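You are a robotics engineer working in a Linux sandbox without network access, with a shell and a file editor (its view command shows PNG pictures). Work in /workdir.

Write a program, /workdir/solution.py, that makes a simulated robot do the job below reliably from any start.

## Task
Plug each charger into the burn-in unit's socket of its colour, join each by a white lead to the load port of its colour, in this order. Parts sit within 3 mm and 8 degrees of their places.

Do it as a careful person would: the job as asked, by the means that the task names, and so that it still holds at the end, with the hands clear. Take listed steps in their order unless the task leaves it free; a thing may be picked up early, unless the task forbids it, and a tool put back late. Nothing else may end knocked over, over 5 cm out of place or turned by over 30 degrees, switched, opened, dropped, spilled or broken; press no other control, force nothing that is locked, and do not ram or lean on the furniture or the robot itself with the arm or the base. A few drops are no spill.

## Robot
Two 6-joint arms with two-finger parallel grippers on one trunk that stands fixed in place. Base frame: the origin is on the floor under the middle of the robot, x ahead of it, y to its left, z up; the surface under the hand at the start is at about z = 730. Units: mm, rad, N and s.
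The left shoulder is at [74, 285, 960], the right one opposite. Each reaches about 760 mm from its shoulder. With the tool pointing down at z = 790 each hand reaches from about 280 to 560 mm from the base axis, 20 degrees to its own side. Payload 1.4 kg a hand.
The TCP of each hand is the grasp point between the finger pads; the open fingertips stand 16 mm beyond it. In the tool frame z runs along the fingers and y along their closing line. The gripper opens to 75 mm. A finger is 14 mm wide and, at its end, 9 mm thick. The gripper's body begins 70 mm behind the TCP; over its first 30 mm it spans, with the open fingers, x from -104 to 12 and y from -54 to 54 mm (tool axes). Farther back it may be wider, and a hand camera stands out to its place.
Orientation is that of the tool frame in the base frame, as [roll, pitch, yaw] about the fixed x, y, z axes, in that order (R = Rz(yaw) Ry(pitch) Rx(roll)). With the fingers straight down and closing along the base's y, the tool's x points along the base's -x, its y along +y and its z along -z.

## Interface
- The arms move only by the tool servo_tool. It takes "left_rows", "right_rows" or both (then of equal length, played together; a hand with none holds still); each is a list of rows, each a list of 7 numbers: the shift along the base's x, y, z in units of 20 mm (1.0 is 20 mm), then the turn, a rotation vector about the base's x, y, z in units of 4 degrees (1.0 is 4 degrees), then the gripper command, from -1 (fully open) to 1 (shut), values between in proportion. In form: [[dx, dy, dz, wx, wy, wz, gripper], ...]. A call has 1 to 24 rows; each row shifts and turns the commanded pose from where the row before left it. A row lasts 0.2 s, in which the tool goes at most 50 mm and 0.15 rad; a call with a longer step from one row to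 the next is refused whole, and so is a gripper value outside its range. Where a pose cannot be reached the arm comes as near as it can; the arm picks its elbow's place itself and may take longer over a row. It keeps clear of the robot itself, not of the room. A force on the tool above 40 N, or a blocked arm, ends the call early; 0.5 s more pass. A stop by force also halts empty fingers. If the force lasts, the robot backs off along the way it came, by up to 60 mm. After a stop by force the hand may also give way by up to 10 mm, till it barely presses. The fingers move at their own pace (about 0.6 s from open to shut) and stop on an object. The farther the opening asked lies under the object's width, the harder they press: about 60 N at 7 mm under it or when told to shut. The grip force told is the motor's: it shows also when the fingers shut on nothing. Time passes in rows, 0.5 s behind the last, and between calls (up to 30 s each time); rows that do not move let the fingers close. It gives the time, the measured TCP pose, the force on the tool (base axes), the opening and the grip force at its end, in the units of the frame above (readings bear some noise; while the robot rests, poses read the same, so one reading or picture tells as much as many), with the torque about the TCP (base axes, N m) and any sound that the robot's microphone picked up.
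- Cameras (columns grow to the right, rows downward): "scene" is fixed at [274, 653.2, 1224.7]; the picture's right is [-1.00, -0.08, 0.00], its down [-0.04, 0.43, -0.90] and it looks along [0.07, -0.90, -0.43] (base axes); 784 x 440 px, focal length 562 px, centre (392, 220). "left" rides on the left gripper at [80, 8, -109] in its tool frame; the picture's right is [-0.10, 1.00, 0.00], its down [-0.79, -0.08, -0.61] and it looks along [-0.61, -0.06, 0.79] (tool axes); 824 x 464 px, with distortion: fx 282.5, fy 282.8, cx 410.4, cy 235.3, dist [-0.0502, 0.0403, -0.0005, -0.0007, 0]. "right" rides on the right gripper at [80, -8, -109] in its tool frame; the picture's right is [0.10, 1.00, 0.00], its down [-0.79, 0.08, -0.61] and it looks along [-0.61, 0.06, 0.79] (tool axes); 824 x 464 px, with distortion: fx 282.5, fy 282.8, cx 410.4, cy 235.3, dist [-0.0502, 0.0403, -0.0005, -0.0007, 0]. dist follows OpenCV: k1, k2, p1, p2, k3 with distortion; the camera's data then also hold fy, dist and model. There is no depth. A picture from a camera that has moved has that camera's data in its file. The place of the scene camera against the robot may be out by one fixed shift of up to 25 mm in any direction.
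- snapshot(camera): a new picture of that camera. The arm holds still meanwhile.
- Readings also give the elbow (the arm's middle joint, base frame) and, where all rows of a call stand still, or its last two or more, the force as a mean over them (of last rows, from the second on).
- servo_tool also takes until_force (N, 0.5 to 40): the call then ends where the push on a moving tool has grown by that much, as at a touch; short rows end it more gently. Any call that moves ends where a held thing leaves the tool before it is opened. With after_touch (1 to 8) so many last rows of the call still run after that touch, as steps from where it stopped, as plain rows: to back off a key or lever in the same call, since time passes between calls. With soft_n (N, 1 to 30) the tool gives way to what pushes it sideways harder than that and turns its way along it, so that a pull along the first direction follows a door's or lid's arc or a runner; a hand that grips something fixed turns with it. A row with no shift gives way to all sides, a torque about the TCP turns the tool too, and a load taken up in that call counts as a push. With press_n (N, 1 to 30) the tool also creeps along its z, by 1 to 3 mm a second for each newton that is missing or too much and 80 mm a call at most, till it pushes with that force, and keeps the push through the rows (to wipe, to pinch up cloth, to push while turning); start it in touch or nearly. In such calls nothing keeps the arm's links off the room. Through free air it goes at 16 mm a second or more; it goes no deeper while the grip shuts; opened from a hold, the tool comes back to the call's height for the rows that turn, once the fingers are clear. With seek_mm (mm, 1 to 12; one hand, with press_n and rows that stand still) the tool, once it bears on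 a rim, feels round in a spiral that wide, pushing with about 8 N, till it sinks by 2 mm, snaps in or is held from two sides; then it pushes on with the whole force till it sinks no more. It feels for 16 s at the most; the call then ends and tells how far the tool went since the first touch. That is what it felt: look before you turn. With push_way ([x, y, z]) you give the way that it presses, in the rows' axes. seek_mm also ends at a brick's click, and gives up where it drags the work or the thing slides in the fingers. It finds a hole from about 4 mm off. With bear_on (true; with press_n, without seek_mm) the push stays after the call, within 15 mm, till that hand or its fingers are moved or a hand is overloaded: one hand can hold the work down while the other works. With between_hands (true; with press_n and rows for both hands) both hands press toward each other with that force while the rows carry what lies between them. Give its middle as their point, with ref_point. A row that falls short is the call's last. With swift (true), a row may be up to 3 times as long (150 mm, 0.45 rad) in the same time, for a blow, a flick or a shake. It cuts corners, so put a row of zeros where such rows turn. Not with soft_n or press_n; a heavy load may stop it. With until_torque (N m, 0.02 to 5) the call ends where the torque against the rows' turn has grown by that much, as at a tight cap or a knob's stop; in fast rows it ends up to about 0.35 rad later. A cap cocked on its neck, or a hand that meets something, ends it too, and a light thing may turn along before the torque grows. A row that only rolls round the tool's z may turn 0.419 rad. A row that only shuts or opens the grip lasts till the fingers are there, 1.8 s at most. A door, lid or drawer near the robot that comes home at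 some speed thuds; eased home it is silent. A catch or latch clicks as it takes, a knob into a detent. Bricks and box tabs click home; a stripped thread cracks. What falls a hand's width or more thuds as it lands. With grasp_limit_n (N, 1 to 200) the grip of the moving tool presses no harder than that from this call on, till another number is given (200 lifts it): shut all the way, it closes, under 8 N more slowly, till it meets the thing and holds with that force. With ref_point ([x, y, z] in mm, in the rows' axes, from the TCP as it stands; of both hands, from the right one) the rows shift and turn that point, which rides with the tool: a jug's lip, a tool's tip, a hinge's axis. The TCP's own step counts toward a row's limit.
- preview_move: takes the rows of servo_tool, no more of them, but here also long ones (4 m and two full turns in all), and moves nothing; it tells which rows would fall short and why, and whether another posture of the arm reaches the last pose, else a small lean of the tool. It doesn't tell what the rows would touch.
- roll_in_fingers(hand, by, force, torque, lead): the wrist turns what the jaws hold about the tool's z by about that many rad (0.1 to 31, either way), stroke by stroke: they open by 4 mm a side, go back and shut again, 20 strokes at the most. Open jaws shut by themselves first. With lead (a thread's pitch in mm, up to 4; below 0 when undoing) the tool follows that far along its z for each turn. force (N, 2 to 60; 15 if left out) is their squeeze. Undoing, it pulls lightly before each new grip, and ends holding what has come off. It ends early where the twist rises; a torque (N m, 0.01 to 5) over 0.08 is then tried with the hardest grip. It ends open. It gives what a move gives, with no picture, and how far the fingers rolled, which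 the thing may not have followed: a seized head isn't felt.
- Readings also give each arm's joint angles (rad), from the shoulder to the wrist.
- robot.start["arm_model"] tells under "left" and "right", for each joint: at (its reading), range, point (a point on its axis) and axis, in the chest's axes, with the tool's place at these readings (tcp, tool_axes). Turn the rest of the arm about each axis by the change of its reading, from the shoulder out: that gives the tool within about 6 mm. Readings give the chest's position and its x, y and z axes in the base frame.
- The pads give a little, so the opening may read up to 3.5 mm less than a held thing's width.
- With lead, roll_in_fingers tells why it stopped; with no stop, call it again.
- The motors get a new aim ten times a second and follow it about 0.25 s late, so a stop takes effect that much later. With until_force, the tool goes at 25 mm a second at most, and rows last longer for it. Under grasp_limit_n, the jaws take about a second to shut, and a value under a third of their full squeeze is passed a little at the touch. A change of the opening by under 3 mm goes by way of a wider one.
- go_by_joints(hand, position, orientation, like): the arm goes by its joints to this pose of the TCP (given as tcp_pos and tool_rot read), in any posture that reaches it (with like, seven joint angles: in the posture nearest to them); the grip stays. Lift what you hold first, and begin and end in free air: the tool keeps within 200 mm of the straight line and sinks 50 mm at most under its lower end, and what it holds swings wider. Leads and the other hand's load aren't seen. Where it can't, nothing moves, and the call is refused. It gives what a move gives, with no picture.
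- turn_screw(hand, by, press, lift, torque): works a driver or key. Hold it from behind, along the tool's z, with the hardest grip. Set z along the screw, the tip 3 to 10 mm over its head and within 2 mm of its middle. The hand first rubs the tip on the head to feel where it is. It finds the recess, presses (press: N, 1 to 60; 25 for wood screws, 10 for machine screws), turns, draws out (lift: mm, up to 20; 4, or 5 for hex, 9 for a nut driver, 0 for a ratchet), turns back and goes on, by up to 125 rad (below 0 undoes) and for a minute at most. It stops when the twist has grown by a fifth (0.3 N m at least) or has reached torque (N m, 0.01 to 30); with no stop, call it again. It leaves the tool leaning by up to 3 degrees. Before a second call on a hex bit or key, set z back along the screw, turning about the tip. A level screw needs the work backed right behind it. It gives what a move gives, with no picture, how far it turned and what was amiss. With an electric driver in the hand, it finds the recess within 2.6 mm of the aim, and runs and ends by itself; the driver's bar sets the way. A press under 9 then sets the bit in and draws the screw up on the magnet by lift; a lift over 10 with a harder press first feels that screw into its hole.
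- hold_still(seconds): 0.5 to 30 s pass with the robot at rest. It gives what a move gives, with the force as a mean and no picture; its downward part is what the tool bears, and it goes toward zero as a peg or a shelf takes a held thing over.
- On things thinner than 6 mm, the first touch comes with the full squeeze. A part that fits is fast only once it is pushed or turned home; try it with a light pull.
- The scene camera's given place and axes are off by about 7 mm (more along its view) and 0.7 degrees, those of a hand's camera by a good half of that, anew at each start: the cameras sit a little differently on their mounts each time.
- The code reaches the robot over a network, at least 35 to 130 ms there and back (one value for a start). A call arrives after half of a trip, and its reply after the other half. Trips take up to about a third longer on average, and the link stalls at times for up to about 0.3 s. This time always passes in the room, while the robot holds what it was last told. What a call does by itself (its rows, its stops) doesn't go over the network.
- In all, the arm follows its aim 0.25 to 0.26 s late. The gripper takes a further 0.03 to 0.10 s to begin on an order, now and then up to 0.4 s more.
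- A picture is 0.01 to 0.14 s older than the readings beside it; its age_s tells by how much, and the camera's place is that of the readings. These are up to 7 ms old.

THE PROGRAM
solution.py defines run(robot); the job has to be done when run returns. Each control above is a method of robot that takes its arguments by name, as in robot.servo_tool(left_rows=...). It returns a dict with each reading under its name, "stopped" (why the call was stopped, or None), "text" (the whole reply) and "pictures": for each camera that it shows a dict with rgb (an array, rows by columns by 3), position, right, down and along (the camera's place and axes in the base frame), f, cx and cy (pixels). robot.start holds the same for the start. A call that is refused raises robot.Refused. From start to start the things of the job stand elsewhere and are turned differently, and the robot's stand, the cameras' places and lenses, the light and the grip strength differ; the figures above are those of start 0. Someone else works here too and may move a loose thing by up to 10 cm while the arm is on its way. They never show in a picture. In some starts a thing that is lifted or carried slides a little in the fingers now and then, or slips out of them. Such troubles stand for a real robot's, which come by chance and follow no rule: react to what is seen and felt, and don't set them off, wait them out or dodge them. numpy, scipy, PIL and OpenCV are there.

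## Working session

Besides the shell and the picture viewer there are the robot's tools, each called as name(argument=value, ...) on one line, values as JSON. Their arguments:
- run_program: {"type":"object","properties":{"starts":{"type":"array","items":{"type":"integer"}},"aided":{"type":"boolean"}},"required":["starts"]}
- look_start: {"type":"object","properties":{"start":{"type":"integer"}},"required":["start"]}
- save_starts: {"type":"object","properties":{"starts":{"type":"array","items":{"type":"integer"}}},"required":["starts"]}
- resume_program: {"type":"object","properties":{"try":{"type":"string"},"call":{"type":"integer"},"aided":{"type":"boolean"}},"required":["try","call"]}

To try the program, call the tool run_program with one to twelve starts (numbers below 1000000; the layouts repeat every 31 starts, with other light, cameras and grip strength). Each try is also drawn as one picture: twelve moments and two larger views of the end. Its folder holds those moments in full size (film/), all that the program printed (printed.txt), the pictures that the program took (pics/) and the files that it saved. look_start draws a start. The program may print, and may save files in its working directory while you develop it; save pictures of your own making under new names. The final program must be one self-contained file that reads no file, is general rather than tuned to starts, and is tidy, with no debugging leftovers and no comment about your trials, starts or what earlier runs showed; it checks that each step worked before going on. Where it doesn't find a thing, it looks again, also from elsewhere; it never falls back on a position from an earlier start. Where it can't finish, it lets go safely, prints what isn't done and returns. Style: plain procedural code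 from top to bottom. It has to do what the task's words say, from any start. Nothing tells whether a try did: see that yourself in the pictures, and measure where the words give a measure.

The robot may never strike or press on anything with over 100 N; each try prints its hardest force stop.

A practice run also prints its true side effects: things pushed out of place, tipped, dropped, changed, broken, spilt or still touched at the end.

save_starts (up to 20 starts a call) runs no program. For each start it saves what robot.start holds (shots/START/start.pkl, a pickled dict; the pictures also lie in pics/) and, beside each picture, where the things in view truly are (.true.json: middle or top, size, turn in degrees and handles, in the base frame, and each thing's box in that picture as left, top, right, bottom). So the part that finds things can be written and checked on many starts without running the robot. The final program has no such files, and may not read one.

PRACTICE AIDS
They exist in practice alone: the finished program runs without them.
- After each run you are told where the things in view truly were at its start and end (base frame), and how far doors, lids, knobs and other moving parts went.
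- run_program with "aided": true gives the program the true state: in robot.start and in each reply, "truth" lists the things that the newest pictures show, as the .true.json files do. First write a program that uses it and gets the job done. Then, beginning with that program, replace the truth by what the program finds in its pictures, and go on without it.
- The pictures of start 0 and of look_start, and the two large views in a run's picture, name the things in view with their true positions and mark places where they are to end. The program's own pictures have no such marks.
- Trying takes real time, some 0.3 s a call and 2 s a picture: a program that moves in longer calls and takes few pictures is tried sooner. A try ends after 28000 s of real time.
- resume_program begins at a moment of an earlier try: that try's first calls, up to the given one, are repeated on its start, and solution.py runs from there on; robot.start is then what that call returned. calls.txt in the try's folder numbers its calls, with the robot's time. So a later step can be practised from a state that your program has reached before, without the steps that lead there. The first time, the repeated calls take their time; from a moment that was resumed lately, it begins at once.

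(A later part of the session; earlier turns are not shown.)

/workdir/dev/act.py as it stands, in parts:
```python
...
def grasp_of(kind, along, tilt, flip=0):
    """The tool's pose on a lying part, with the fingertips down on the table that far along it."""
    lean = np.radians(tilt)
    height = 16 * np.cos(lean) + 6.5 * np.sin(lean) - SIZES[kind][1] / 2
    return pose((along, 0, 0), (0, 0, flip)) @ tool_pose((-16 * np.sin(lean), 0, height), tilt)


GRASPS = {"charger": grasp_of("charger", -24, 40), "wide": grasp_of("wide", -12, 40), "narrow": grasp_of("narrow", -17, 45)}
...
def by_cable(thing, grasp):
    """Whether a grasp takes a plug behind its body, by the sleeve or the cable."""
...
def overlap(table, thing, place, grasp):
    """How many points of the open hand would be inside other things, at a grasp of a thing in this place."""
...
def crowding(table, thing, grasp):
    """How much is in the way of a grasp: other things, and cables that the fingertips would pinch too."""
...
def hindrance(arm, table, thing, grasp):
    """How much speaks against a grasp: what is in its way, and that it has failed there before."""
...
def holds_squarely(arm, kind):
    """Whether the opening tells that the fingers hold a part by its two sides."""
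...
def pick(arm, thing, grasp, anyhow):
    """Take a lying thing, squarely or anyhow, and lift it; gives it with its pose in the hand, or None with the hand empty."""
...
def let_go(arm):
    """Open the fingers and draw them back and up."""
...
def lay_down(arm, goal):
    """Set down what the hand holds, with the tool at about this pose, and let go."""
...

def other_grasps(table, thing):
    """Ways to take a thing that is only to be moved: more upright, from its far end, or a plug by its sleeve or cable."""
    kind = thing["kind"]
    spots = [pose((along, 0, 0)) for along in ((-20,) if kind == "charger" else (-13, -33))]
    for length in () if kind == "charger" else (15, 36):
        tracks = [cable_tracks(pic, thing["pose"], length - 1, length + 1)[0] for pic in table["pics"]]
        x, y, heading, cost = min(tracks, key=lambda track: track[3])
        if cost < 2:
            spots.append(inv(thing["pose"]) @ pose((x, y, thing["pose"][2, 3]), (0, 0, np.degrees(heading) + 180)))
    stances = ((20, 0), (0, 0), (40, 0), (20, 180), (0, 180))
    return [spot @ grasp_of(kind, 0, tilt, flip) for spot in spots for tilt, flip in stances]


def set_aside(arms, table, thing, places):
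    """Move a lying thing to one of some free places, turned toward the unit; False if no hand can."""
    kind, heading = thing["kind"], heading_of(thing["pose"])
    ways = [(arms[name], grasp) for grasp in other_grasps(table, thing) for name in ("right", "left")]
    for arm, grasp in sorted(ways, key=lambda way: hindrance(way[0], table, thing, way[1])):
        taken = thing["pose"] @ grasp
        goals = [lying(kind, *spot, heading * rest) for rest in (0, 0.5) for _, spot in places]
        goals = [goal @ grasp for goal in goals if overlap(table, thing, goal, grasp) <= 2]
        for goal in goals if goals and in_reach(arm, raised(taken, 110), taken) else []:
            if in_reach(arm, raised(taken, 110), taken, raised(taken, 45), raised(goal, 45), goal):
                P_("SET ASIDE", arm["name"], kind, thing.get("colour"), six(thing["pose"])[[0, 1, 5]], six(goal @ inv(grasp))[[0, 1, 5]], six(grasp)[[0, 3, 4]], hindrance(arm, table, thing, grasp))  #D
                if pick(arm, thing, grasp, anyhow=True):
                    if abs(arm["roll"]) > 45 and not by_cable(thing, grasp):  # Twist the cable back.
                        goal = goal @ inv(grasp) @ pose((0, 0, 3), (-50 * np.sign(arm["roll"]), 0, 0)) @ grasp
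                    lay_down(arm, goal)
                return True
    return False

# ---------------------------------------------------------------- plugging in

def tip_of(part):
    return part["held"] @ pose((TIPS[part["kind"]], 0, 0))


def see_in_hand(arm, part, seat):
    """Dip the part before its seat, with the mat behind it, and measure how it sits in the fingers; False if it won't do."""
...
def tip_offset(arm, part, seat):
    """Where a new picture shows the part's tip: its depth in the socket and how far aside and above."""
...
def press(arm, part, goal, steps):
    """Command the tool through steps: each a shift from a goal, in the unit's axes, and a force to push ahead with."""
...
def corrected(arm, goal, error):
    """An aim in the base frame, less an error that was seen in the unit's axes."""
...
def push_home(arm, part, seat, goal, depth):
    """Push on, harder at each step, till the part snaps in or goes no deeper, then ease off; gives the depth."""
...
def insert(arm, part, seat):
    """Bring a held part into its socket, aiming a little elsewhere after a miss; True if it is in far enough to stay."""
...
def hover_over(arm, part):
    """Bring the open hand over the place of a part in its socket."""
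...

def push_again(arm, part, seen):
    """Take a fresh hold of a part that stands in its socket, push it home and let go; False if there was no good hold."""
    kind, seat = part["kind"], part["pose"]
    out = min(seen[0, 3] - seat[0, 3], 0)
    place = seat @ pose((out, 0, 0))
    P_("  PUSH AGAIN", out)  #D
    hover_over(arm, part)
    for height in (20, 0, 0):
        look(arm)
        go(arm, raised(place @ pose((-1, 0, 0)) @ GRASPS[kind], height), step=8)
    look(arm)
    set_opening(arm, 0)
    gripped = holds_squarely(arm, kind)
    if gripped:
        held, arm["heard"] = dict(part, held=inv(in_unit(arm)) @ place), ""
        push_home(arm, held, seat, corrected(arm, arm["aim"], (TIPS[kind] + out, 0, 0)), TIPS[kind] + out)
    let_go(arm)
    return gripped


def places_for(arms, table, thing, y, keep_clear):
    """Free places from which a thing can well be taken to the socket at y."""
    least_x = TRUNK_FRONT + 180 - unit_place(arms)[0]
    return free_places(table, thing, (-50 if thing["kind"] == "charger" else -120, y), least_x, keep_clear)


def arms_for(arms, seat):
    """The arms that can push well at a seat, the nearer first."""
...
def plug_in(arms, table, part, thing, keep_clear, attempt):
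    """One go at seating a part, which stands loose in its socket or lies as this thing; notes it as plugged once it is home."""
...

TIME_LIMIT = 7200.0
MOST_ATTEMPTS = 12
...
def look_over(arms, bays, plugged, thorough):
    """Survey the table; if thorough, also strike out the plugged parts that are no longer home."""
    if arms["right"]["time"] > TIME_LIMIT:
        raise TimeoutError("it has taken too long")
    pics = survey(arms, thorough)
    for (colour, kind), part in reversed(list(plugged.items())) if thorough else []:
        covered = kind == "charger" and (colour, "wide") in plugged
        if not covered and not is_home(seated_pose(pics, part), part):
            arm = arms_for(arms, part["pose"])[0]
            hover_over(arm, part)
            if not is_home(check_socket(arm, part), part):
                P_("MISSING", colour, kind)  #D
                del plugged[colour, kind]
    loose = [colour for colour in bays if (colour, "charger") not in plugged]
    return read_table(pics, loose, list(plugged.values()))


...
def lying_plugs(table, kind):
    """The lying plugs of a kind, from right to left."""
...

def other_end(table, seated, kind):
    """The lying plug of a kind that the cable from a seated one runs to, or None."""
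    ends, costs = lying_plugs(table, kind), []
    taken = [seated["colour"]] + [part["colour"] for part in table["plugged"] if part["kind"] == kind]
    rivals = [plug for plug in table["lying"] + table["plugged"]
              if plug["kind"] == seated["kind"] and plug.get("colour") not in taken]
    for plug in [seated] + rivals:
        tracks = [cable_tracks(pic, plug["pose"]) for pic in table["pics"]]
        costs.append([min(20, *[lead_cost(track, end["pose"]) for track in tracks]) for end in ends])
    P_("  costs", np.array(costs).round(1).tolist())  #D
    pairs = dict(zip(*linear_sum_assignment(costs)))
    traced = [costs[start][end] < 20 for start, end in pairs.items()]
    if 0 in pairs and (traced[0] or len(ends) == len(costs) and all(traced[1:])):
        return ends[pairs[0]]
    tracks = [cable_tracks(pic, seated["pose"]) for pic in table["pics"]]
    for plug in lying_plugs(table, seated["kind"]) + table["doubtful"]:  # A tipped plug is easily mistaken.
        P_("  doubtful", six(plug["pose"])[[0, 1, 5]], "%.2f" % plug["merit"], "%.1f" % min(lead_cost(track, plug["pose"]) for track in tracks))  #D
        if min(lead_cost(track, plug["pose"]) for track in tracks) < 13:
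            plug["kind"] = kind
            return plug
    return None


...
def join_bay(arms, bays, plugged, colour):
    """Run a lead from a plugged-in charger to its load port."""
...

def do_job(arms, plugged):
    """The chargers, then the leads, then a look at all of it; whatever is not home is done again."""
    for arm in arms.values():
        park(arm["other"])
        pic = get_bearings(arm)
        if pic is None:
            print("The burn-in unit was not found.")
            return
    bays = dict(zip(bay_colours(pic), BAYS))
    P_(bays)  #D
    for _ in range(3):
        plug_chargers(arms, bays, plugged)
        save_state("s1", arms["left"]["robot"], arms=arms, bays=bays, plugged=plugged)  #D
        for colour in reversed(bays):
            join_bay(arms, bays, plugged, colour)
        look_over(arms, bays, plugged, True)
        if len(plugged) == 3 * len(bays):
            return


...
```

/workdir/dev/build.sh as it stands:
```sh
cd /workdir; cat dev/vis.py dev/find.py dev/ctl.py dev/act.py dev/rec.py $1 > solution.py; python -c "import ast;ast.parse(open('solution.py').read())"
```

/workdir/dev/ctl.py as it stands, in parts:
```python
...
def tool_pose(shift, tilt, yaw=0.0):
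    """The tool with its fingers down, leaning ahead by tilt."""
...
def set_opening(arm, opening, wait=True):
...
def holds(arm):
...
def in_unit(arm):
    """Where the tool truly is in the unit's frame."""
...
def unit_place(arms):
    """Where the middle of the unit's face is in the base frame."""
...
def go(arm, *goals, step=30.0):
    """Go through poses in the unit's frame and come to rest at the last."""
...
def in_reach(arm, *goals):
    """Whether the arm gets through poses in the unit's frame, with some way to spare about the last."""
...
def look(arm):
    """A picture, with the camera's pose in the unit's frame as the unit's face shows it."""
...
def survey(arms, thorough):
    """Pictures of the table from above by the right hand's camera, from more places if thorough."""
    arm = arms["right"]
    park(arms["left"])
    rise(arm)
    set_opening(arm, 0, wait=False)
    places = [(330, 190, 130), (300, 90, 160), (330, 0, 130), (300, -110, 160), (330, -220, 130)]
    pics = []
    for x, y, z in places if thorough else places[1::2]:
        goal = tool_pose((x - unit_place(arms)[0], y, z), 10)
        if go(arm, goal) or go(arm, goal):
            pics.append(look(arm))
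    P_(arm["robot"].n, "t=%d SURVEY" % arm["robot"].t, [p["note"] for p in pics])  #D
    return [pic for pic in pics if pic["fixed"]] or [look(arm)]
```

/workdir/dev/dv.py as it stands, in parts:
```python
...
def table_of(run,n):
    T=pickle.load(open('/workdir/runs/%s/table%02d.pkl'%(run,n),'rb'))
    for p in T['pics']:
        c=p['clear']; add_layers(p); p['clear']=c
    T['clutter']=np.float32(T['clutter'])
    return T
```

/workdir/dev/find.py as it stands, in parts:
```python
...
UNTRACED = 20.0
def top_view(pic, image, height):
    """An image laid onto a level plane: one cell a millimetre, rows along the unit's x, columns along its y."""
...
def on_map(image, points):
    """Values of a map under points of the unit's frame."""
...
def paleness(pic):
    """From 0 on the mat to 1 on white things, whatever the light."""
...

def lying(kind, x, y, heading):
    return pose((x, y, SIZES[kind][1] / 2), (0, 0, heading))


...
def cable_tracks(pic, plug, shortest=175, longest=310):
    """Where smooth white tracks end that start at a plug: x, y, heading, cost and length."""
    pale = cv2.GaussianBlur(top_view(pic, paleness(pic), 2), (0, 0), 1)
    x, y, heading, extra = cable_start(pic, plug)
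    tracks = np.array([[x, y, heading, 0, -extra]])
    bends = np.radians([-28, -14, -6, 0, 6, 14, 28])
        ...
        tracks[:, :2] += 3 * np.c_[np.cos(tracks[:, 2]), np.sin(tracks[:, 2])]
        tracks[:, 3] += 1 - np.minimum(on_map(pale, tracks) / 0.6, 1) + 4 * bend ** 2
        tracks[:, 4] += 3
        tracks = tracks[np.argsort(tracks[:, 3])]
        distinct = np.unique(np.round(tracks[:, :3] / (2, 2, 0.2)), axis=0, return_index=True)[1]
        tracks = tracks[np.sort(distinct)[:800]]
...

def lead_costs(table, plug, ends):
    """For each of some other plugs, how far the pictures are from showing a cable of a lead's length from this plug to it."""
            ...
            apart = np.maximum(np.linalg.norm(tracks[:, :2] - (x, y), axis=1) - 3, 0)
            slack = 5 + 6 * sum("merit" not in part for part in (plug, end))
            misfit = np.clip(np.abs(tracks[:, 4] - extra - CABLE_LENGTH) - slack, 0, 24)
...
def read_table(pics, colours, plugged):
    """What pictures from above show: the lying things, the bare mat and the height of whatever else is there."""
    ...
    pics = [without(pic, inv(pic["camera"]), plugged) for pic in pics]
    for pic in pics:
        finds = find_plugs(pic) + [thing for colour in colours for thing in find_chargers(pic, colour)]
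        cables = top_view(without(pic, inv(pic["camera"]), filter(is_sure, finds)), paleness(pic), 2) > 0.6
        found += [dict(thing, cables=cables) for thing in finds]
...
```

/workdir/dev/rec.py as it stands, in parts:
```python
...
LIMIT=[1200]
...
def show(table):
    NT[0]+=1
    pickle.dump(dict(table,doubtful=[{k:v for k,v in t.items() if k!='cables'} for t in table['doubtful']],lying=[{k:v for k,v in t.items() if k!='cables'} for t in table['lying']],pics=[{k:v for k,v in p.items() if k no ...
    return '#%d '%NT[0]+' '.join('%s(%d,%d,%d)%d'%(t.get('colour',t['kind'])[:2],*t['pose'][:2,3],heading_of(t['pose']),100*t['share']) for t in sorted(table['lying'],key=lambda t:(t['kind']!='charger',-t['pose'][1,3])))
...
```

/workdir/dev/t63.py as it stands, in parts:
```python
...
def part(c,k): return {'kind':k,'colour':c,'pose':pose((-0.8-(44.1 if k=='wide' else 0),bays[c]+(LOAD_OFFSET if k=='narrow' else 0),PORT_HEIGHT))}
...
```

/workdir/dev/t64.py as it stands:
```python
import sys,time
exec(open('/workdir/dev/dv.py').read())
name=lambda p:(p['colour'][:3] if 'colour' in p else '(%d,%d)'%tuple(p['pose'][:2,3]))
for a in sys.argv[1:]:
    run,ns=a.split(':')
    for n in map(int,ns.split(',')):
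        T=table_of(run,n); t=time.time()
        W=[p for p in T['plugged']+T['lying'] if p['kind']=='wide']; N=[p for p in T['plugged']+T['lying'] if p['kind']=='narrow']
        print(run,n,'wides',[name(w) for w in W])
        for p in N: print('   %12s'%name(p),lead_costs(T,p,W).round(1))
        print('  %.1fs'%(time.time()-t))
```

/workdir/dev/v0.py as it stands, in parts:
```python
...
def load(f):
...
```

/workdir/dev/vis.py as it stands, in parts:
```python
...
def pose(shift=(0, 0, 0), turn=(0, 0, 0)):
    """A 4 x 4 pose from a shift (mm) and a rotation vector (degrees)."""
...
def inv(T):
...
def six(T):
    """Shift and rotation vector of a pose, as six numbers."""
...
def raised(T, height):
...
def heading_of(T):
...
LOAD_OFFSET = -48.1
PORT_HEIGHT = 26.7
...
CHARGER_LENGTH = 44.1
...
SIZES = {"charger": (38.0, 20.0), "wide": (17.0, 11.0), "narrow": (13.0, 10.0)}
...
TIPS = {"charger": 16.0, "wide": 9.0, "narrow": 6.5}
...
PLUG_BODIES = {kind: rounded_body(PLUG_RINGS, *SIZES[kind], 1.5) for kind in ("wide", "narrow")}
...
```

```bash
cd /workdir && cat > dev/ed.py <<'E'
def sub(f,a,b):
    f='/workdir/dev/'+f; s=open(f).read(); assert s.count(a)==1,(f,a,s.count(a)); open(f,'w').write(s.replace(a,b))
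def swap(f,first,nxt,new):
    f='/workdir/dev/'+f; s=open(f).read(); a=s.index(first); b=s.index(nxt,a); open(f,'w').write(s[:a]+new+s[b:])
E
python - <<'E'
import sys; sys.path.insert(0,'dev')
from ed import *
sub('find.py','''    pale = cv2.GaussianBlur(top_view(pic, paleness(pic), 2), (0, 0), 1)
    x, y, heading''','''    x, y, heading''')
sub('find.py','on_map(pale, tracks)','on_map(pic["pale"], tracks)')
sub('find.py','np.unique(np.round(tracks[:, :3] / (2, 2, 0.2)), axis=0, return_index=True)[1]','np.unique(np.round(tracks[:, :3] / (2, 2, 0.2)) @ (1e6, 1e3, 1), return_index=True)[1]')
sub('find.py','''    for pic in pics:
        finds = find_plugs''','''    for pic in pics:
        pic["pale"] = cv2.GaussianBlur(top_view(pic, paleness(pic), 2), (0, 0), 1)
        finds = find_plugs''')
sub('find.py','''sum("merit" not in part for part in (plug, end))''','''sum(part["pose"][2, 3] > PORT_HEIGHT / 2 for part in (plug, end))''')
sub('rec.py',"if k not in('layers','on mat')","if k not in('layers','on mat','pale')")
sub('dv.py',"p['clear']=c\n","p['clear']=c; p['pale']=cv2.GaussianBlur(top_view(p, paleness(p), 2), (0, 0), 1)\n")

sub('act.py','height = 16 * np.cos(lean) + 6.5 * np.sin(lean) - SIZES','height = 16 * np.cos(lean) + 6.5 * abs(np.sin(lean)) - SIZES')
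swap('act.py','def other_grasps','# ---------------------------------------------------------------- plugging in','''def other_grasps(table, thing):
    """Ways to take a thing that is only to be moved, each with the tool's pose for letting it go.

    The hand may be more upright, come from the far end, or take a plug by its sleeve or cable. Close to the trunk it has
    to lean back; then it leans ahead on the way, to clear the unit.
    """
    kind = thing["kind"]
    spots = [pose((along, 0, 0)) for along in ((-20,) if kind == "charger" else (-13, -33))]
    for length in () if kind == "charger" else (15, 36):
        tracks = [cable_tracks(pic, thing["pose"], length - 1, length + 1)[0] for pic in table["pics"]]
        x, y, heading, cost, _ = min(tracks, key=lambda track: track[3])
        if cost < 2:
            spots.append(inv(thing["pose"]) @ pose((x, y, thing["pose"][2, 3]), (0, 0, np.degrees(heading) + 180)))
    ways = [(spot, *stance) for spot in spots for stance in ((20, 0), (0, 0), (40, 0), (20, 180), (0, 180))]
    ways += [(spots[0], tilt, 0) for tilt in (-10, -20)]
    return [[spot @ grasp_of(kind, 0, lean, flip) for lean in (tilt, tilt if flip else max(tilt, 12))]
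            for spot, tilt, flip in ways]


def set_aside(arms, table, thing, places):
    """Move a lying thing to one of some free places, turned toward the unit; False if no hand can."""
    kind, heading = thing["kind"], heading_of(thing["pose"])
    ways = [(arms[name], *grasps) for grasps in other_grasps(table, thing) for name in ("right", "left")]
    for arm, grasp, release in sorted(ways, key=lambda way: hindrance(way[0], table, thing, way[1])):
        taken = thing["pose"] @ grasp
        goals = [lying(kind, *spot, heading * rest) for rest in (0, 0.5) for _, spot in places]
        goals = [goal @ release for goal in goals if overlap(table, thing, goal, release) <= 2]
        for goal in goals if goals and in_reach(arm, raised(taken, 110), taken) else []:
            if in_reach(arm, raised(taken, 110), taken, raised(taken, 45), raised(goal, 45), goal):
                P_("SET ASIDE", arm["name"], kind, thing.get("colour"), six(thing["pose"])[[0, 1, 5]], six(goal @ inv(release))[[0, 1, 5]], six(grasp)[[0, 3, 4]], hindrance(arm, table, thing, grasp))  #D
                if pick(arm, thing, grasp, anyhow=True):
                    if abs(arm["roll"]) > 45 and not by_cable(thing, grasp):  # Twist the cable back.
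                        goal = goal @ inv(release) @ pose((0, 0, 3), (-50 * np.sign(arm["roll"]), 0, 0)) @ release
                    lay_down(arm, goal)
                return True
    return False

''')
swap('act.py','def push_again','def places_for','''def take_hold(arm, part, place):
    """Grip a part that stands at a place in its socket; gives it with its pose in the hand, or None."""
    hover_over(arm, part)
    for height in (20, 0, 0):
        look(arm)
        go(arm, raised(place @ pose((-1, 0, 0)) @ GRASPS[part["kind"]], height), step=8)
    look(arm)
    set_opening(arm, 0)
    return dict(part, held=inv(in_unit(arm)) @ place) if holds_squarely(arm, part["kind"]) else None


def push_again(arm, part, seen):
    """Take a fresh hold of a part that stands in its socket, push it home and let go; False if there was no good hold."""
    out = min(seen[0, 3] - part["pose"][0, 3], 0)
    P_("  PUSH AGAIN", out)  #D
    held, depth = take_hold(arm, part, part["pose"] @ pose((out, 0, 0))), TIPS[part["kind"]] + out
    if held:
        arm["heard"] = ""
        push_home(arm, held, part["pose"], corrected(arm, arm["aim"], (depth, 0, 0)), depth)
    let_go(arm)
    return held is not None


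def pull_out(arms, table, part):
    """Draw a plug straight out of its socket and lay it down."""
    kind, seat = part["kind"], part["pose"]
    arm, places = arms_for(arms, seat)[0], places_for(arms, table, part, seat[1, 3], [])
    held = places and take_hold(arm, part, seat)
    if held:
        goal = arm["aim"]
        for force in (6, 12, 18, 24):
            press(arm, held, goal, [(-2, 0, 0, 3 - force)] + [(-4, 0, 0, -force)] * 3)
            if tip_offset(arm, held, seat)[0] < 0:
                go(arm, pose((-20, 0, 0)) @ in_unit(arm), step=5)
                return lay_down(arm, lying(kind, *places[0][1], 0) @ GRASPS[kind])
        press(arm, held, goal, [(0, 0, 0, force) for force in (-16, -8, 0, 0)])
    let_go(arm)


''')
sub('act.py','TIME_LIMIT = 7200.0','TIME_LIMIT = 4800.0')
sub('act.py','''    """Survey the table; if thorough, also strike out the plugged parts that are no longer home."""
    if arms["right"]["time"] > TIME_LIMIT:
        raise TimeoutError("it has taken too long")
    pics = survey(arms, thorough)
''','''    """Survey the table; if thorough, also strike out parts that are no longer home, and unplug leads that run wrongly."""
    if arms["right"]["time"] > TIME_LIMIT:
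        raise TimeoutError("it has taken too long")
    pics = survey(arms, thorough)
    if holds(arms["right"]):  # A cable has caught on the fingers.
        P_("CAUGHT", arms["right"]["opening"])  #D
        lay_down(arms["right"], tool_pose((-150, 0, 35), 5))
        pics = survey(arms, thorough)
''')
sub('act.py','''    return read_table(pics, loose, list(plugged.values()))
''','''    table = read_table(pics, loose, list(plugged.values()))
    wrong = thorough and misjoined(table)
    if not wrong:
        return table
    P_("PULL OUT", wrong["colour"])  #D
    del plugged[wrong["colour"], wrong["kind"]]
    pull_out(arms, table, wrong)
    return look_over(arms, bays, plugged, thorough)
''')
swap('act.py','def other_end','def do_job','''def other_end(table, seated):
    """The lying plug that the cable from a seated one runs to, or None."""
    kind = "narrow" if seated["kind"] == "wide" else "wide"
    ends = lying_plugs(table, kind)
    taken = [seated["colour"]] + [part["colour"] for part in table["plugged"] if part["kind"] == kind]
    rivals = [plug for plug in table["lying"] + table["plugged"]
              if plug["kind"] == seated["kind"] and plug.get("colour") not in taken]
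    costs = [lead_costs(table, plug, ends) for plug in [seated] + rivals]
    P_("  costs", np.array(costs).round(1).tolist())  #D
    pairs = dict(zip(*linear_sum_assignment(costs)))
    traced = [costs[start][end] < UNTRACED for start, end in pairs.items()]
    if 0 in pairs and (traced[0] or len(ends) == len(costs) and all(traced[1:])):
        return ends[pairs[0]]
    doubtful = lying_plugs(table, seated["kind"]) + table["doubtful"]  # A tipped plug is easily mistaken.
    for plug, cost in zip(doubtful, lead_costs(table, seated, doubtful)):
        P_("  doubtful", six(plug["pose"])[[0, 1, 5]], "%.2f" % plug["merit"], "%.1f" % cost)  #D
        if cost < 14:
            plug["kind"] = kind
            return plug
    return None


def misjoined(table):
    """A seated narrow plug whose cable clearly runs to another wide plug than its bay is to have, or None."""
    wides, narrows = ([plug for plug in table["plugged"] + table["lying"] if plug["kind"] == kind] for kind in PLUG_BODIES)
    shape = len(narrows), len(wides)
    costs = np.reshape([lead_costs(table, narrow, wides) for narrow in narrows], shape)
    alike = np.reshape([narrow.get("colour", "") == wide.get("colour") for narrow in narrows for wide in wides], shape)
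    P_("  joins", costs.round(1).tolist())  #D
    for i, j in zip(*linear_sum_assignment(costs - 4 * alike)):
        if "colour" in narrows[i] and not alike[i, j] and costs[i, j] < 7 and (alike[i].any() or "colour" in wides[j]):
            return narrows[i]
    return None


def first_ends(table, y):
    """The ends of the rightmost lead that lies free, the one that had better go first to the bay at y in front."""
    def bother(end):
        across = end["pose"][1, 3] - y if end["kind"] == "wide" else y + LOAD_OFFSET - end["pose"][1, 3]
        awkward = crowding(table, end, GRASPS[end["kind"]]) > 2 or abs(heading_of(end["pose"])) > 65
        twist = max(across - 25, 0)  # Carried across the other end, it twists the cable.
        return twist + 10 * awkward + 4 * (end["kind"] == "narrow")
    seated = [part for part in table["plugged"] if part["kind"] != "charger"]
    tied = [other_end(table, plug) for plug in seated if sum(other["colour"] == plug["colour"] for other in seated) == 1]
    free = [[plug for plug in lying_plugs(table, kind) if all(plug is not end for end in tied)] for kind in PLUG_BODIES]
    return sorted((plugs[0] for plugs in free if plugs), key=bother)


def next_bay(bays, plugged, attempts):
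    """The bay to work on, the plugs that it lacks and the attempts at them: one with its lead half in, else the rightmost."""
    choices = []
    for colour in reversed(bays):
        kinds = [kind for kind in PLUG_BODIES if (colour, kind) not in plugged]
        tried = sum(attempts[colour, kind] for kind in kinds)
        if kinds and (colour, "charger") in plugged and tried < MOST_ATTEMPTS:
            choices.append((colour, kinds, tried))
    return min(choices, key=lambda choice: len(choice[1]), default=None)


def plug_leads(arms, bays, plugged):
    """Run a lead from each plugged-in charger to its load port."""
    attempts = {(colour, kind): 0 for colour in bays for kind in PLUG_BODIES}
    while choice := next_bay(bays, plugged, attempts):
        colour, kinds, tried = choice
        table = look_over(arms, bays, plugged, tried > 1)
        if choice != next_bay(bays, plugged, attempts):
            continue
        if len(kinds) == 2:
            ends = first_ends(table, bays[colour])
            plug = ends[-1 if tried // 4 == 1 else 0] if ends else None
            kind = plug["kind"] if plug else kinds[tried % 2]
        else:
            kind = kinds[0]
            plug = other_end(table, plugged[colour, "wide" if kind == "narrow" else "narrow"])
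        seats = {"wide": plugged[colour, "charger"]["pose"] @ pose((-CHARGER_LENGTH, 0, 0)),
                 "narrow": pose((-0.8, bays[colour] + LOAD_OFFSET, PORT_HEIGHT))}
        plug_in(arms, table, {"kind": kind, "colour": colour, "pose": seats[kind]}, plug, [], attempts[colour, kind])
        attempts[colour, kind] += 1


''')
sub('act.py','''        for colour in reversed(bays):
            join_bay(arms, bays, plugged, colour)
''','''        plug_leads(arms, bays, plugged)
''')
sub('ctl.py','''    pics = []
    for x, y, z in places if thorough else places[1::2]:
        goal = tool_pose((x - unit_place(arms)[0], y, z), 10)
''','''    pics, unit = [], unit_place(arms)[0]
    nearer = np.clip(570 - unit, 0, 100)  # The nearer the unit stands, the nearer the leads lie to the trunk.
    for x, y, z in places if thorough else places[1::2]:
        goal = tool_pose((x - 0.4 * nearer - unit, y, z), 10 - 0.1 * nearer)
''')
E
cat > dev/t65.py <<'E'
import sys,time,re
exec(open('/workdir/dev/dv.py').read())
old={}; exec(''.join(open('/workdir/dev/old/%s22.py'%f).read() for f in('vis','find','ctl','act')),old); old['P_']=lambda *a:None
last=[None]
def P_(*a): last[0]=a
for run in sys.argv[1:]:
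    fs=sorted(int(re.search(r'table(\d+)',f).group(1)) for f in glob.glob('/workdir/runs/%s/table*.pkl'%run)); same=0; own=[]; t=time.time()
    for k in fs:
        T=table_of(run,k)
        half=[p for p in T['plugged'] if p['kind']!='charger' and sum(q['colour']==p['colour'] for q in T['plugged'])==2]
        T.setdefault('doubtful',[])
        if len(T['pics'])>2 and any(p['kind']=='narrow' for p in T['plugged']):
            w=misjoined(T)
            if w: print(run,k,'MISJOINED',w['colour'],last[0][1],flush=True)
            if k==fs[-1]: own=np.array(last[0][1]).min(1)
        for p in half:
            import copy
            T1=dict(T,lying=[dict(t) for t in T['lying']],doubtful=[dict(t) for t in T['doubtful']])
            e=other_end(T1,p); c=last[0]
            o=old['other_end'](T,p,'wide' if p['kind']=='narrow' else 'narrow')
            f=lambda e:e and tuple(e['pose'][:2,3].round())
            if f(e)!=f(o): print(run,k,p['colour'],p['kind'],'old',f(o),'new',f(e),c,flush=True)
            else: same+=1
    print(run,'same',same,'final',own,'%.0fs'%(time.time()-t),flush=True)
E
python dev/t64.py 022_start30:469; (timeout 500 python dev/t65.py 022_start30 021_start31 021_start19 021_start34 021_start35 021_start38 021_start40 > /tmp/a.txt 2>&1 &  timeout 500 python dev/t65.py 021_start41 021_start42 021_start43 021_start46 021_start47 021_start49 020_start31 > /tmp/b.txt 2>&1; wait); cat /tmp/a.txt /tmp/b.txt | cut -c1-250
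```

```text
022_start30 469 wides ['pin', 'pur', '(-21,275)', '(-130,91)', '(-191,108)']
            pin [ 2.4 20.  20.  20.  20. ]
            pur [20.   2.8 20.  20.  20. ]
            ora [20.  20.  20.   9.7  1.6]
      (-36,236) [20. 20.  3. 20. 20.]
  2.5s
022_start30 489 orange narrow old (np.float64(-126.0), np.float64(93.0)) new (np.float64(-192.0), np.float64(108.0)) ('  costs', [[9.1, 1.1, 20.0], [20.0, 20.0, 2.8]])
022_start30 637 MISJOINED orange [[2.9, 20.0, 20.0, 20.0], [20.0, 2.5, 20.0, 20.0], [20.0, 20.0, 1.9, 20.0], [20.0, 20.0, 20.0, 2.8]]
022_start30 637 orange narrow old (np.float64(-144.0), np.float64(74.0)) new (np.float64(-199.0), np.float64(42.0)) ('  doubtful', array([-199.32,   42.02,  116.66]), '0.35', '11.1')
022_start30 same 5 final [2.9 2.5 1.9 2.8] 147s
021_start41 same 5 final [4.2 3.5 3.3 4.  3.6] 70s
021_start42 same 7 final [3.8 3.5 4.1 4.6 5.4] 95s
021_start43 same 7 final [3.7 4.2 3.  4.9 5.6] 82s
021_start46 same 7 final [3.3 3.6 3.8 3.1 5.7] 89s
021_start47 same 8 final [3.9 4.5 3.  4.1 4.4] 106s
```

```bash
cd /workdir && cat > dev/x_wrong.py <<'E'

LIMIT[0]=1300
_oe=other_end; _once=[]
_pl=plug_leads
def plug_leads(arms,bays,plugged):
    if unit_place(arms)[0]<545: _once.append(1)
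    _pl(arms,bays,plugged)
def other_end(table,seated):
    e=_oe(table,seated)
    if not _once and e is not None and seated['colour']==table['plugged'][-1]['colour'] and len(table['plugged'])==10:
        others=[p for p in lying_plugs(table,e['kind']) if p is not e]
        P_('INJECT WRONG'); _inj.append(1)
        return others[0] if len(_inj)==1 else min(lying_plugs(table,e['kind']),key=lambda p:abs(p['pose'][1,3]-_y[0])) 
    return e
_inj=[]; _y=[0]
_sa=set_aside
E
python - <<'E'
s=open('/workdir/dev/x_wrong.py').read()
a=s.index('def other_end')
s=s[:a]+'''def other_end(table,seated):
    e=_oe(table,seated)
    if not _once and e is not None and len(table['plugged'])==10:
        P_('INJECT WRONG')
        return [p for p in lying_plugs(table,e['kind']) if p is not e][0]
    if len(table['plugged'])>10: _once.append(1)
    return e
_po=pull_out
def pull_out(*a):
    _once.append(1); return _po(*a)
'''
open('/workdir/dev/x_wrong.py','w').write(s)
E
bash dev/build.sh dev/x_wrong.py; python - <<'E'
import json,glob
for s in (2,3,12,18,19,20,22,23):
    t=[x for x in json.load(open('/workdir/shots/%d/pics/000_scene.true.json'%s))] if 0 else None
E
grep -h "PLUG IN \(wide\|narrow\)" runs/021_start34/out.txt runs/021_start49/out.txt | cut -c1-100; (OMP_NUM_THREADS=1 nohup nice -n 19 python dev/t65.py 021_start19 021_start34 021_start35 021_start38 021_start40 021_start49 021_start31 020_start31 > /tmp/a.txt 2>&1 &)
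```

```text
PLUG IN wide None [-116.4 -282.2   17.6] to -208 right overlap 0 attempt 0
PLUG IN narrow None [ -97.8 -319.5  -38.5] to -256 right overlap 0 attempt 0
PLUG IN wide None [-146.8  -88.2    2.7] to -104 right overlap 0 attempt 0
PLUG IN narrow None [-116.  -158.2  -36.8] to -152 right overlap 0 attempt 0
PLUG IN wide None [-165.8   -2.3   -7. ] to 0 right overlap 0 attempt 0
PLUG IN narrow None [-157.2  -65.7  -68.4] to -48 right overlap 0 attempt 0
PLUG IN wide None [-135.6  112.8    0.7] to 105 right overlap 0 attempt 0
PLUG IN narrow None [-119.5   51.9  -42.4] to 55 right overlap 0 attempt 0
PLUG IN narrow None [-138.2  209.7   14.8] to 159 left overlap 0 attempt 0
PLUG IN narrow None [-121.7  161.4    2. ] to 159 left overlap 0 attempt 1
PLUG IN narrow None [-121.5  160.    -0.7] to 159 left overlap 5 attempt 2
PLUG IN narrow None [-122.9  160.1    0.3] to 159 left overlap 5 attempt 3
PLUG IN wide None [-142.1  260.9   78.7] to 208 None overlap None attempt 0
PLUG IN wide None [-103.1  219.7   23.6] to 208 left overlap 0 attempt 1
PLUG IN wide None [-219.3 -189.6  -11.3] to -207 None overlap None attempt 0
PLUG IN wide None [-118.8 -212.5  -27.3] to -207 right overlap 0 attempt 1
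PLUG IN narrow None [-220.5 -256.  -108. ] to -256 None overlap None attempt 0
PLUG IN narrow None [-118.  -263.1  -26.8] to -256 right overlap 0 attempt 1
PLUG IN wide None [-186.9  -92.     0.8] to -104 right overlap 0 attempt 0
PLUG IN narrow None [-176.1 -163.9  -80.4] to -152 right overlap 0 attempt 0
PLUG IN narrow None [-141.3   -7.6  -18.2] to -48 right overlap 0 attempt 0
PLUG IN wide None [-117.6   39.4   65.6] to 0 right overlap 0 attempt 0
PLUG IN narrow None [-169.8  104.7    6.4] to 55 right overlap 4 attempt 0
PLUG IN narrow None [-119.6   56.1    3.3] to 55 right overlap 0 attempt 1
PLUG IN wide None [-149.9  143.6   84.8] to 104 right overlap 0 attempt 0
PLUG IN wide None [-148.8  196.    62.9] to 208 None overlap None attempt 0
PLUG IN wide None [-161.9  205.9    6.7] to 208 left overlap 0 attempt 1
PLUG IN narrow None [-97.3 164.4 -15.9] to 159 left overlap 0 attempt 0
```

run_program(starts=[26,30,34], aided=true)

```text
start 26: the program ran to its end; ended at 1312 s after 693 calls; force stops 0; side effects: none; picture: runs/025_start26/film.png
truly, at the start (base frame, mm): yellow charger middle [397.0, -144.0, 740.0], turned -110.0 degrees; blue charger middle [421.0, -297.0, 740.0], turned -92.0 degrees; orange charger middle [418.0, 88.0, 740.0], turned -101.0 degrees; purple charger middle [395.0, -67.0, 740.0], turned -94.0 degrees; pink charger middle [417.0, -211.0, 740.0], turned -81.0 degrees; white lead middle [211.0, 62.0, 733.0]; wide usb plug middle [289.0, 87.0, 735.0], turned -87.0 degrees; narrow usb plug middle [290.0, 45.0, 735.0], turned -87.0 degrees; white lead middle [241.0, -71.0, 733.0]; wide usb plug middle [298.0, -11.0, 735.0], turned -58.0 degrees; narrow usb plug middle [319.0, -47.0, 735.0], turned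 -58.0 degrees; white lead middle [195.0, -135.0, 733.0]; wide usb plug middle [277.0, -130.0, 735.0], turned -102.0 degrees; narrow usb plug middle [267.0, -171.0, 735.0], turned -102.0 degrees; white lead middle [226.0, -256.0, 733.0]; wide usb plug middle [303.0, -227.0, 735.0], turned -85.0 degrees
truly, at the end (base frame, mm): yellow charger middle [455.0, 96.0, 757.0], turned -90.0 degrees; blue charger middle [456.0, -8.0, 757.0], turned -90.0 degrees; orange charger middle [455.0, -112.0, 757.0], turned -90.0 degrees; purple charger middle [456.0, -216.0, 757.0], turned -90.0 degrees; pink charger middle [456.0, -320.0, 757.0], turned -90.0 degrees; white lead middle [360.0, 56.0, 746.0]; wide usb plug middle [411.0, 96.0, 757.0], turned -90.0 degrees; narrow usb plug middle [455.0, 48.0, 757.0], turned -90.0 degrees; white lead middle [360.0, -48.0, 747.0]; wide usb plug middle [412.0, -8.0, 758.0], turned -90.0 degrees; narrow usb plug middle [455.0, -56.0, 757.0], turned -90.0 degrees; white lead middle [360.0, -154.0, 749.0]; wide usb plug middle [412.0, -112.0, 756.0], turned -90.0 degrees; narrow usb plug middle [455.0, -160.0, 758.0], turned -90.0 degrees; white lead middle [360.0, -256.0, 748.0]; wide usb plug middle [412.0, -216.0, 758.0], turned -90.0 degrees
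All five chargers are plugged in and joined to their load ports.

start 30: the program ran to its end; ended at 1977 s after 916 calls; force stops 2, the hardest at 53 N; side effects: none; picture: runs/025_start30/film.png
truly, at the start (base frame, mm): yellow charger middle [450.0, -226.0, 740.0], turned -71.0 degrees; blue charger middle [457.0, -422.0, 740.0], turned -109.0 degrees; orange charger middle [444.0, -49.0, 740.0], turned -84.0 degrees; purple charger middle [463.0, -138.0, 740.0], turned -102.0 degrees; pink charger middle [461.0, -324.0, 740.0], turned -87.0 degrees; white lead middle [402.0, 62.0, 732.0]; wide usb plug middle [486.0, 67.0, 735.0], turned -111.0 degrees; narrow usb plug middle [470.0, 29.0, 735.0], turned -111.0 degrees; white lead middle [228.0, -136.0, 733.0]; wide usb plug middle [305.0, -105.0, 735.0], turned -84.0 degrees; narrow usb plug middle [308.0, -147.0, 735.0], turned -84.0 degrees; white lead middle [302.0, -123.0, 739.0]; wide usb plug middle [371.0, -82.0, 735.0], turned -74.0 degrees; narrow usb plug middle [382.0, -123.0, 735.0], turned -74.0 degrees; white lead middle [262.0, -255.0, 733.0]; wide usb plug middle [339.0, -227.0, 735.0], turned -85.0 degrees
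truly, at the end (base frame, mm): yellow charger middle [506.0, -4.0, 757.0], turned -90.0 degrees; blue charger middle [506.0, -108.0, 757.0], turned -90.0 degrees; orange charger middle [505.0, -212.0, 758.0], turned -90.0 degrees; purple charger middle [506.0, -316.0, 757.0], turned -90.0 degrees; pink charger middle [506.0, -420.0, 757.0], turned -90.0 degrees; white lead middle [416.0, -54.0, 744.0]; wide usb plug middle [462.0, -3.0, 758.0], turned -91.0 degrees; narrow usb plug middle [505.0, -52.0, 757.0], turned -90.0 degrees; white lead middle [410.0, -144.0, 745.0]; wide usb plug middle [462.0, -107.0, 756.0], turned -91.0 degrees; narrow usb plug middle [505.0, -156.0, 758.0], turned -90.0 degrees; white lead middle [412.0, -243.0, 752.0]; wide usb plug middle [461.0, -212.0, 758.0], turned -89.0 degrees; narrow usb plug middle [505.0, -260.0, 757.0], turned -90.0 degrees; white lead middle [413.0, -361.0, 745.0]; wide usb plug middle [462.0, -316.0, 758.0], turned -89.0 degrees
All five chargers are plugged in and joined to their load ports.

start 34: the program ran to its end; ended at 3091 s after 1303 calls; force stops 1, the hardest at 42 N; side effects: test lead is still touched; picture: runs/025_start34/film.png
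truly, at the start (base frame, mm): yellow charger middle [486.0, -138.0, 740.0], turned -99.0 degrees; blue charger middle [500.0, -321.0, 740.0], turned -51.0 degrees; orange charger middle [488.0, 66.0, 740.0], turned -92.0 degrees; purple charger middle [497.0, -58.0, 740.0], turned -119.0 degrees; pink charger middle [522.0, -251.0, 740.0], turned -91.0 degrees; white lead middle [336.0, 95.0, 733.0]; wide usb plug middle [409.0, 135.0, 735.0], turned -76.0 degrees; narrow usb plug middle [417.0, 93.0, 735.0], turned -76.0 degrees; white lead middle [342.0, -22.0, 733.0]; wide usb plug middle [421.0, 0.0, 735.0], turned -89.0 degrees; narrow usb plug middle [420.0, -42.0, 735.0], turned -89.0 degrees; white lead middle [310.0, -124.0, 733.0]; wide usb plug middle [391.0, -113.0, 735.0], turned -97.0 degrees; narrow usb plug middle [385.0, -154.0, 735.0], turned -97.0 degrees; white lead middle [332.0, -227.0, 733.0]; wide usb plug middle [410.0, -201.0, 735.0], turned -87.0 degrees
truly, at the end (base frame, mm): yellow charger middle [556.0, 96.0, 758.0], turned -90.0 degrees; blue charger middle [556.0, -8.0, 756.0], turned -90.0 degrees; orange charger middle [556.0, -112.0, 756.0], turned -90.0 degrees; purple charger middle [556.0, -216.0, 757.0], turned -90.0 degrees; pink charger middle [556.0, -320.0, 757.0], turned -90.0 degrees; white lead middle [462.0, -156.0, 743.0]; wide usb plug middle [512.0, -112.0, 754.0], turned -90.0 degrees; narrow usb plug middle [555.0, -160.0, 757.0], turned -89.0 degrees; white lead middle [462.0, -50.0, 743.0]; wide usb plug middle [512.0, -7.0, 755.0], turned -91.0 degrees; narrow usb plug middle [555.0, -56.0, 757.0], turned -90.0 degrees; white lead middle [283.0, -333.0, 885.0]; wide usb plug middle [265.0, -324.0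, 937.0], turned 149.0 degrees; narrow usb plug middle [286.0, -302.0, 790.0], turned -123.0 degrees; white lead middle [461.0, -258.0, 744.0]; wide usb plug middle [512.0, -216.0, 756.0], turned -90.0 degrees
The work was broken off: call limit
Not done: the yellow charger is not joined to its load port.
```

```bash
cd /workdir; cp dev/old/solution22.py solution.py; ps aux --sort=-%cpu | head -5 | cut -c1-150; cat /tmp/a.txt | cut -c1-220; ls -l --time-style=full-iso runs/025_start*/{calls.txt,solution.py,out.txt,table01.pkl} | awk '{print $7,$9}'; ls -l --time-style=full-iso runs/022_start*/calls.txt | awk '{print $7,$9}' | sort; nproc; uptime
```

```text
USER       PID %CPU %MEM    VSZ   RSS TTY      STAT START   TIME COMMAND
agent     6708 33.3  0.1   7112  4208 ?        R    06:50   0:00 ps aux --sort=-%cpu
root         1  0.8  0.3  68056 13752 ?        S<Ll Dec21   7:09 /process_api --firecracker-init --addr 0.0.0.0:2024 --max-ws-buffer-size 32768 --bloc
root      5875  0.6  0.0      0     0 ?        I    04:38   0:49 [kdamond.0]
021_start19 same 7 final [3.8 4.7 3.5 4.  7.9] 95s
021_start34 same 6 final [3.2 4.9 3.3 4.1 6.2] 123s
021_start35 same 7 final [2.2 2.6 2.8 2.8 2.9] 111s
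021_start38 same 7 final [2.3 2.7 2.5 2.6 3. ] 99s
021_start40 same 6 final [3.3 4.3 3.1 4.5 4.1] 70s
021_start49 same 6 final [3.9 5.7 3.7 3.8 4.8] 101s
021_start31 same 14 final [ 9.2 12.6  3.9  4.3  6.7] 310s
020_start31 same 3 final [] 50s
00:00:00.000000000 runs/025_start26/calls.txt
05:42:16.118839887 runs/025_start26/out.txt
05:07:58.406732329 runs/025_start26/solution.py
05:09:05.186759463 runs/025_start26/table01.pkl
00:00:00.000000000 runs/025_start30/calls.txt
06:01:37.474886800 runs/025_start30/out.txt
05:07:57.902204625 runs/025_start30/solution.py
05:09:11.150759704 runs/025_start30/table01.pkl
00:00:00.000000000 runs/025_start34/calls.txt
06:47:09.814997174 runs/025_start34/out.txt
05:07:56.215160279 runs/025_start34/solution.py
05:09:10.882759693 runs/025_start34/table01.pkl
00:00:00.000000000 runs/022_start20/calls.txt
00:00:00.000000000 runs/022_start21/calls.txt
00:00:00.000000000 runs/022_start22/calls.txt
00:00:00.000000000 runs/022_start23/calls.txt
00:00:00.000000000 runs/022_start24/calls.txt
00:00:00.000000000 runs/022_start25/calls.txt
00:00:00.000000000 runs/022_start26/calls.txt
00:00:00.000000000 runs/022_start27/calls.txt
00:00:00.000000000 runs/022_start28/calls.txt
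00:00:00.000000000 runs/022_start29/calls.txt
00:00:00.000000000 runs/022_start30/calls.txt
00:00:00.000000000 runs/022_start50/calls.txt
2
 06:50:08 up 14:11,  0 users,  load average: 0.84, 0.45, 0.38
```

```bash
cd /workdir && python dev/ev.py 025_start34 | sed -E 's/( S\.[0-9]+){3,}/ S*/' | cut -c1-220 | tail -n +6
```

```text
131   S right charger orange [-68. 178 -1] [-51. 38. 0.] [-25 0. 160. ] 0 :..... G37.2 S.24
156 P charger yellow [-69 -27 -8] to 208 left ov 0 at 0 :.... G37.1 H.97(-1.1,-1.1,-1.) -9 -2 STOP@175 2 S.15
184 P charger orange [-50 40 1] to 0 right ov 0 at 0 :... G37.1 H.00(0.6,-0.6,-0.4) -9 4 10 12 16s S*
214 P charger yellow [-28 213 -1] to 208 left ov 0 at 1 :... G37.0 H.96(-0.7,-0.4,-0.7) -9 -4 STOP@238 3 S*
253 P charger yellow [-29 211 -0] to 208 left ov 0 at 2 :... G37.1 H.96(-2.3,-1.4,-0.7) -11 -4 1 4 6 8 8 8 9 12 12s S.89
STATE s1 call 298 S.00
304 P wide [-116 -282. 18] to -208 right ov 0 at 0 :... G15.4 H.98(-1.7,-1.,0.6) -9 0 2 4 7s S.92 S.31
334 P narrow [ -97 -319 -37] to -256 right ov 0 at 0 :... G11.6 H.94(-1.1,-1.3,-0.3) -10 3 8s S.82 S.00
360 P wide [-146 -88 2] to -104 right ov 0 at 0 :... G15.5 H.98(0.7,-1.2,0.) -7 4 8 10s S.96 S.08
388 P narrow [-111 -160 -35] to -152 right ov 0 at 0 :... G11.8 H.78(-0.6,-1.6,0.3) -7 3 7 7s S.79 S.00
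416 P wide [-165 -2 -7] to 0 right ov 0 at 0 :... G15.5 H.98(-1.5,-1.7,0.5) -10 3 9s S.93 S.13
442 P narrow [-135. 71 -0] to -48 right ov 3 at 0 :
442   S right narrow [-135. 71 -0] [-114. -46. -0.] [-77 -8 159] 0 :... G0.9 S.14
465 P narrow [-150 17 71] to -48 right ov 0 at 1 :x S*
479 P narrow [-150 17 70] to -48 right ov 5 at 2 :
479   S right narrow [-150 17 70] [-120. -48. 0.] [-18 0. 160. ] 0 :... G11.5 S*
507 P narrow [-120 -48 12. ] to -48 right ov 0 at 3 :... G11.6 H.82(-0.2,-1.2,6.2) -7 3 6 6 9s S.79 S.04
537 P wide [-146 91 80] to 105 right ov 0 at 0 :... G15.5 H.00(-1.4,-1.5,0.3) -10 1 4 10s S.95 S.11
565 P narrow [ -97 -150 -47. ] to 55 right ov 19 at 0 :
565   S right narrow [ -97 -150 -47. ] [-131. 82. 0.] [-80 0. 140. ] 0 :... G0.0 S.07
583 P narrow [-108 16 -44] to 55 right ov 0 at 1 :xx.xx G0.1 S*
MISSING orange wide S* 5s -26 S.94 S.89 S.81 S.97 S.78 S.97 S.98 S.14
646 P narrow [-120 -50 -20] to 55 right ov 0 at 2 :..x G11.7 H.66(-2.8,2.4,-9.4) S*
691 P narrow [-120 56 6] to 55 right ov 0 at 3 :.... G11.5 H.44(2.9,-0.7,-0.6) -8 1 3 7s S*
744 P wide [-247 -83 126] to 0 ov at 1 :
744   S right wide [-247 -83 126] [-120. 0. 0.] [-18 0. 160. ] 0 :u S*
778 P wide [-244 -85 128] to 0 ov at 2 :
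778   S right wide [-244 -85 128] [-120. 0. 0.] [-13. 0. 180.] 0 :u S*
797 P wide [-148 250 14. ] to 0 right ov 0 at 3 :.....x S*
839 P wide [-233 -70 127] to 0 ov at 4 :
839   S right wide [-233 -70 127] [-120. 0. 0.] [-18 0. 160. ] 0 :u S*
873 P wide [-234. -72 127] to 0 ov at 5 :
873   S right wide [-234. -72 127] [-120. 0. 0.] [-13. 0. 180.] 0 :u S*
909 P narrow [-154 145 -13] to -48 right ov 0 at 4 :...... G11.8 H.68(-1.2,-2.,-0.) -6 2 3 6s S*
966 P wide [-163 126 98] to 0 right ov 0 at 6 :..... G15.9 H.70(-1.1,-1.7,-0.1) -3 4 8s S.66 3 3 3 S* 4 5 5 5 5 S.74 S.20
1051 P narrow [-108 -35 -157] to 159 ov at 0 :
1051   S right narrow [-108 -35 -157] [-120. 160. -78] [ -7 -177 0. ] 19 :x...... G12.1 !42N@1080 S*
STATE s1 call 1201 S*
1239 P narrow [-228 120 -138] to 159 ov at 2 :
1239   S left narrow [-228 120 -138] [-120. 160. 0.] [-18 0. 160. ] 0 :u S*
1260 P narrow [-215 -39. 81] to 159 ov at 3 :
1260   S right narrow [-215 -39. 81] [-120. 160. 0.] [-18 0. 160. ] 0 :xxx G0.3 S*
Traceback (most recent call last):
END 1303 3091.1
```

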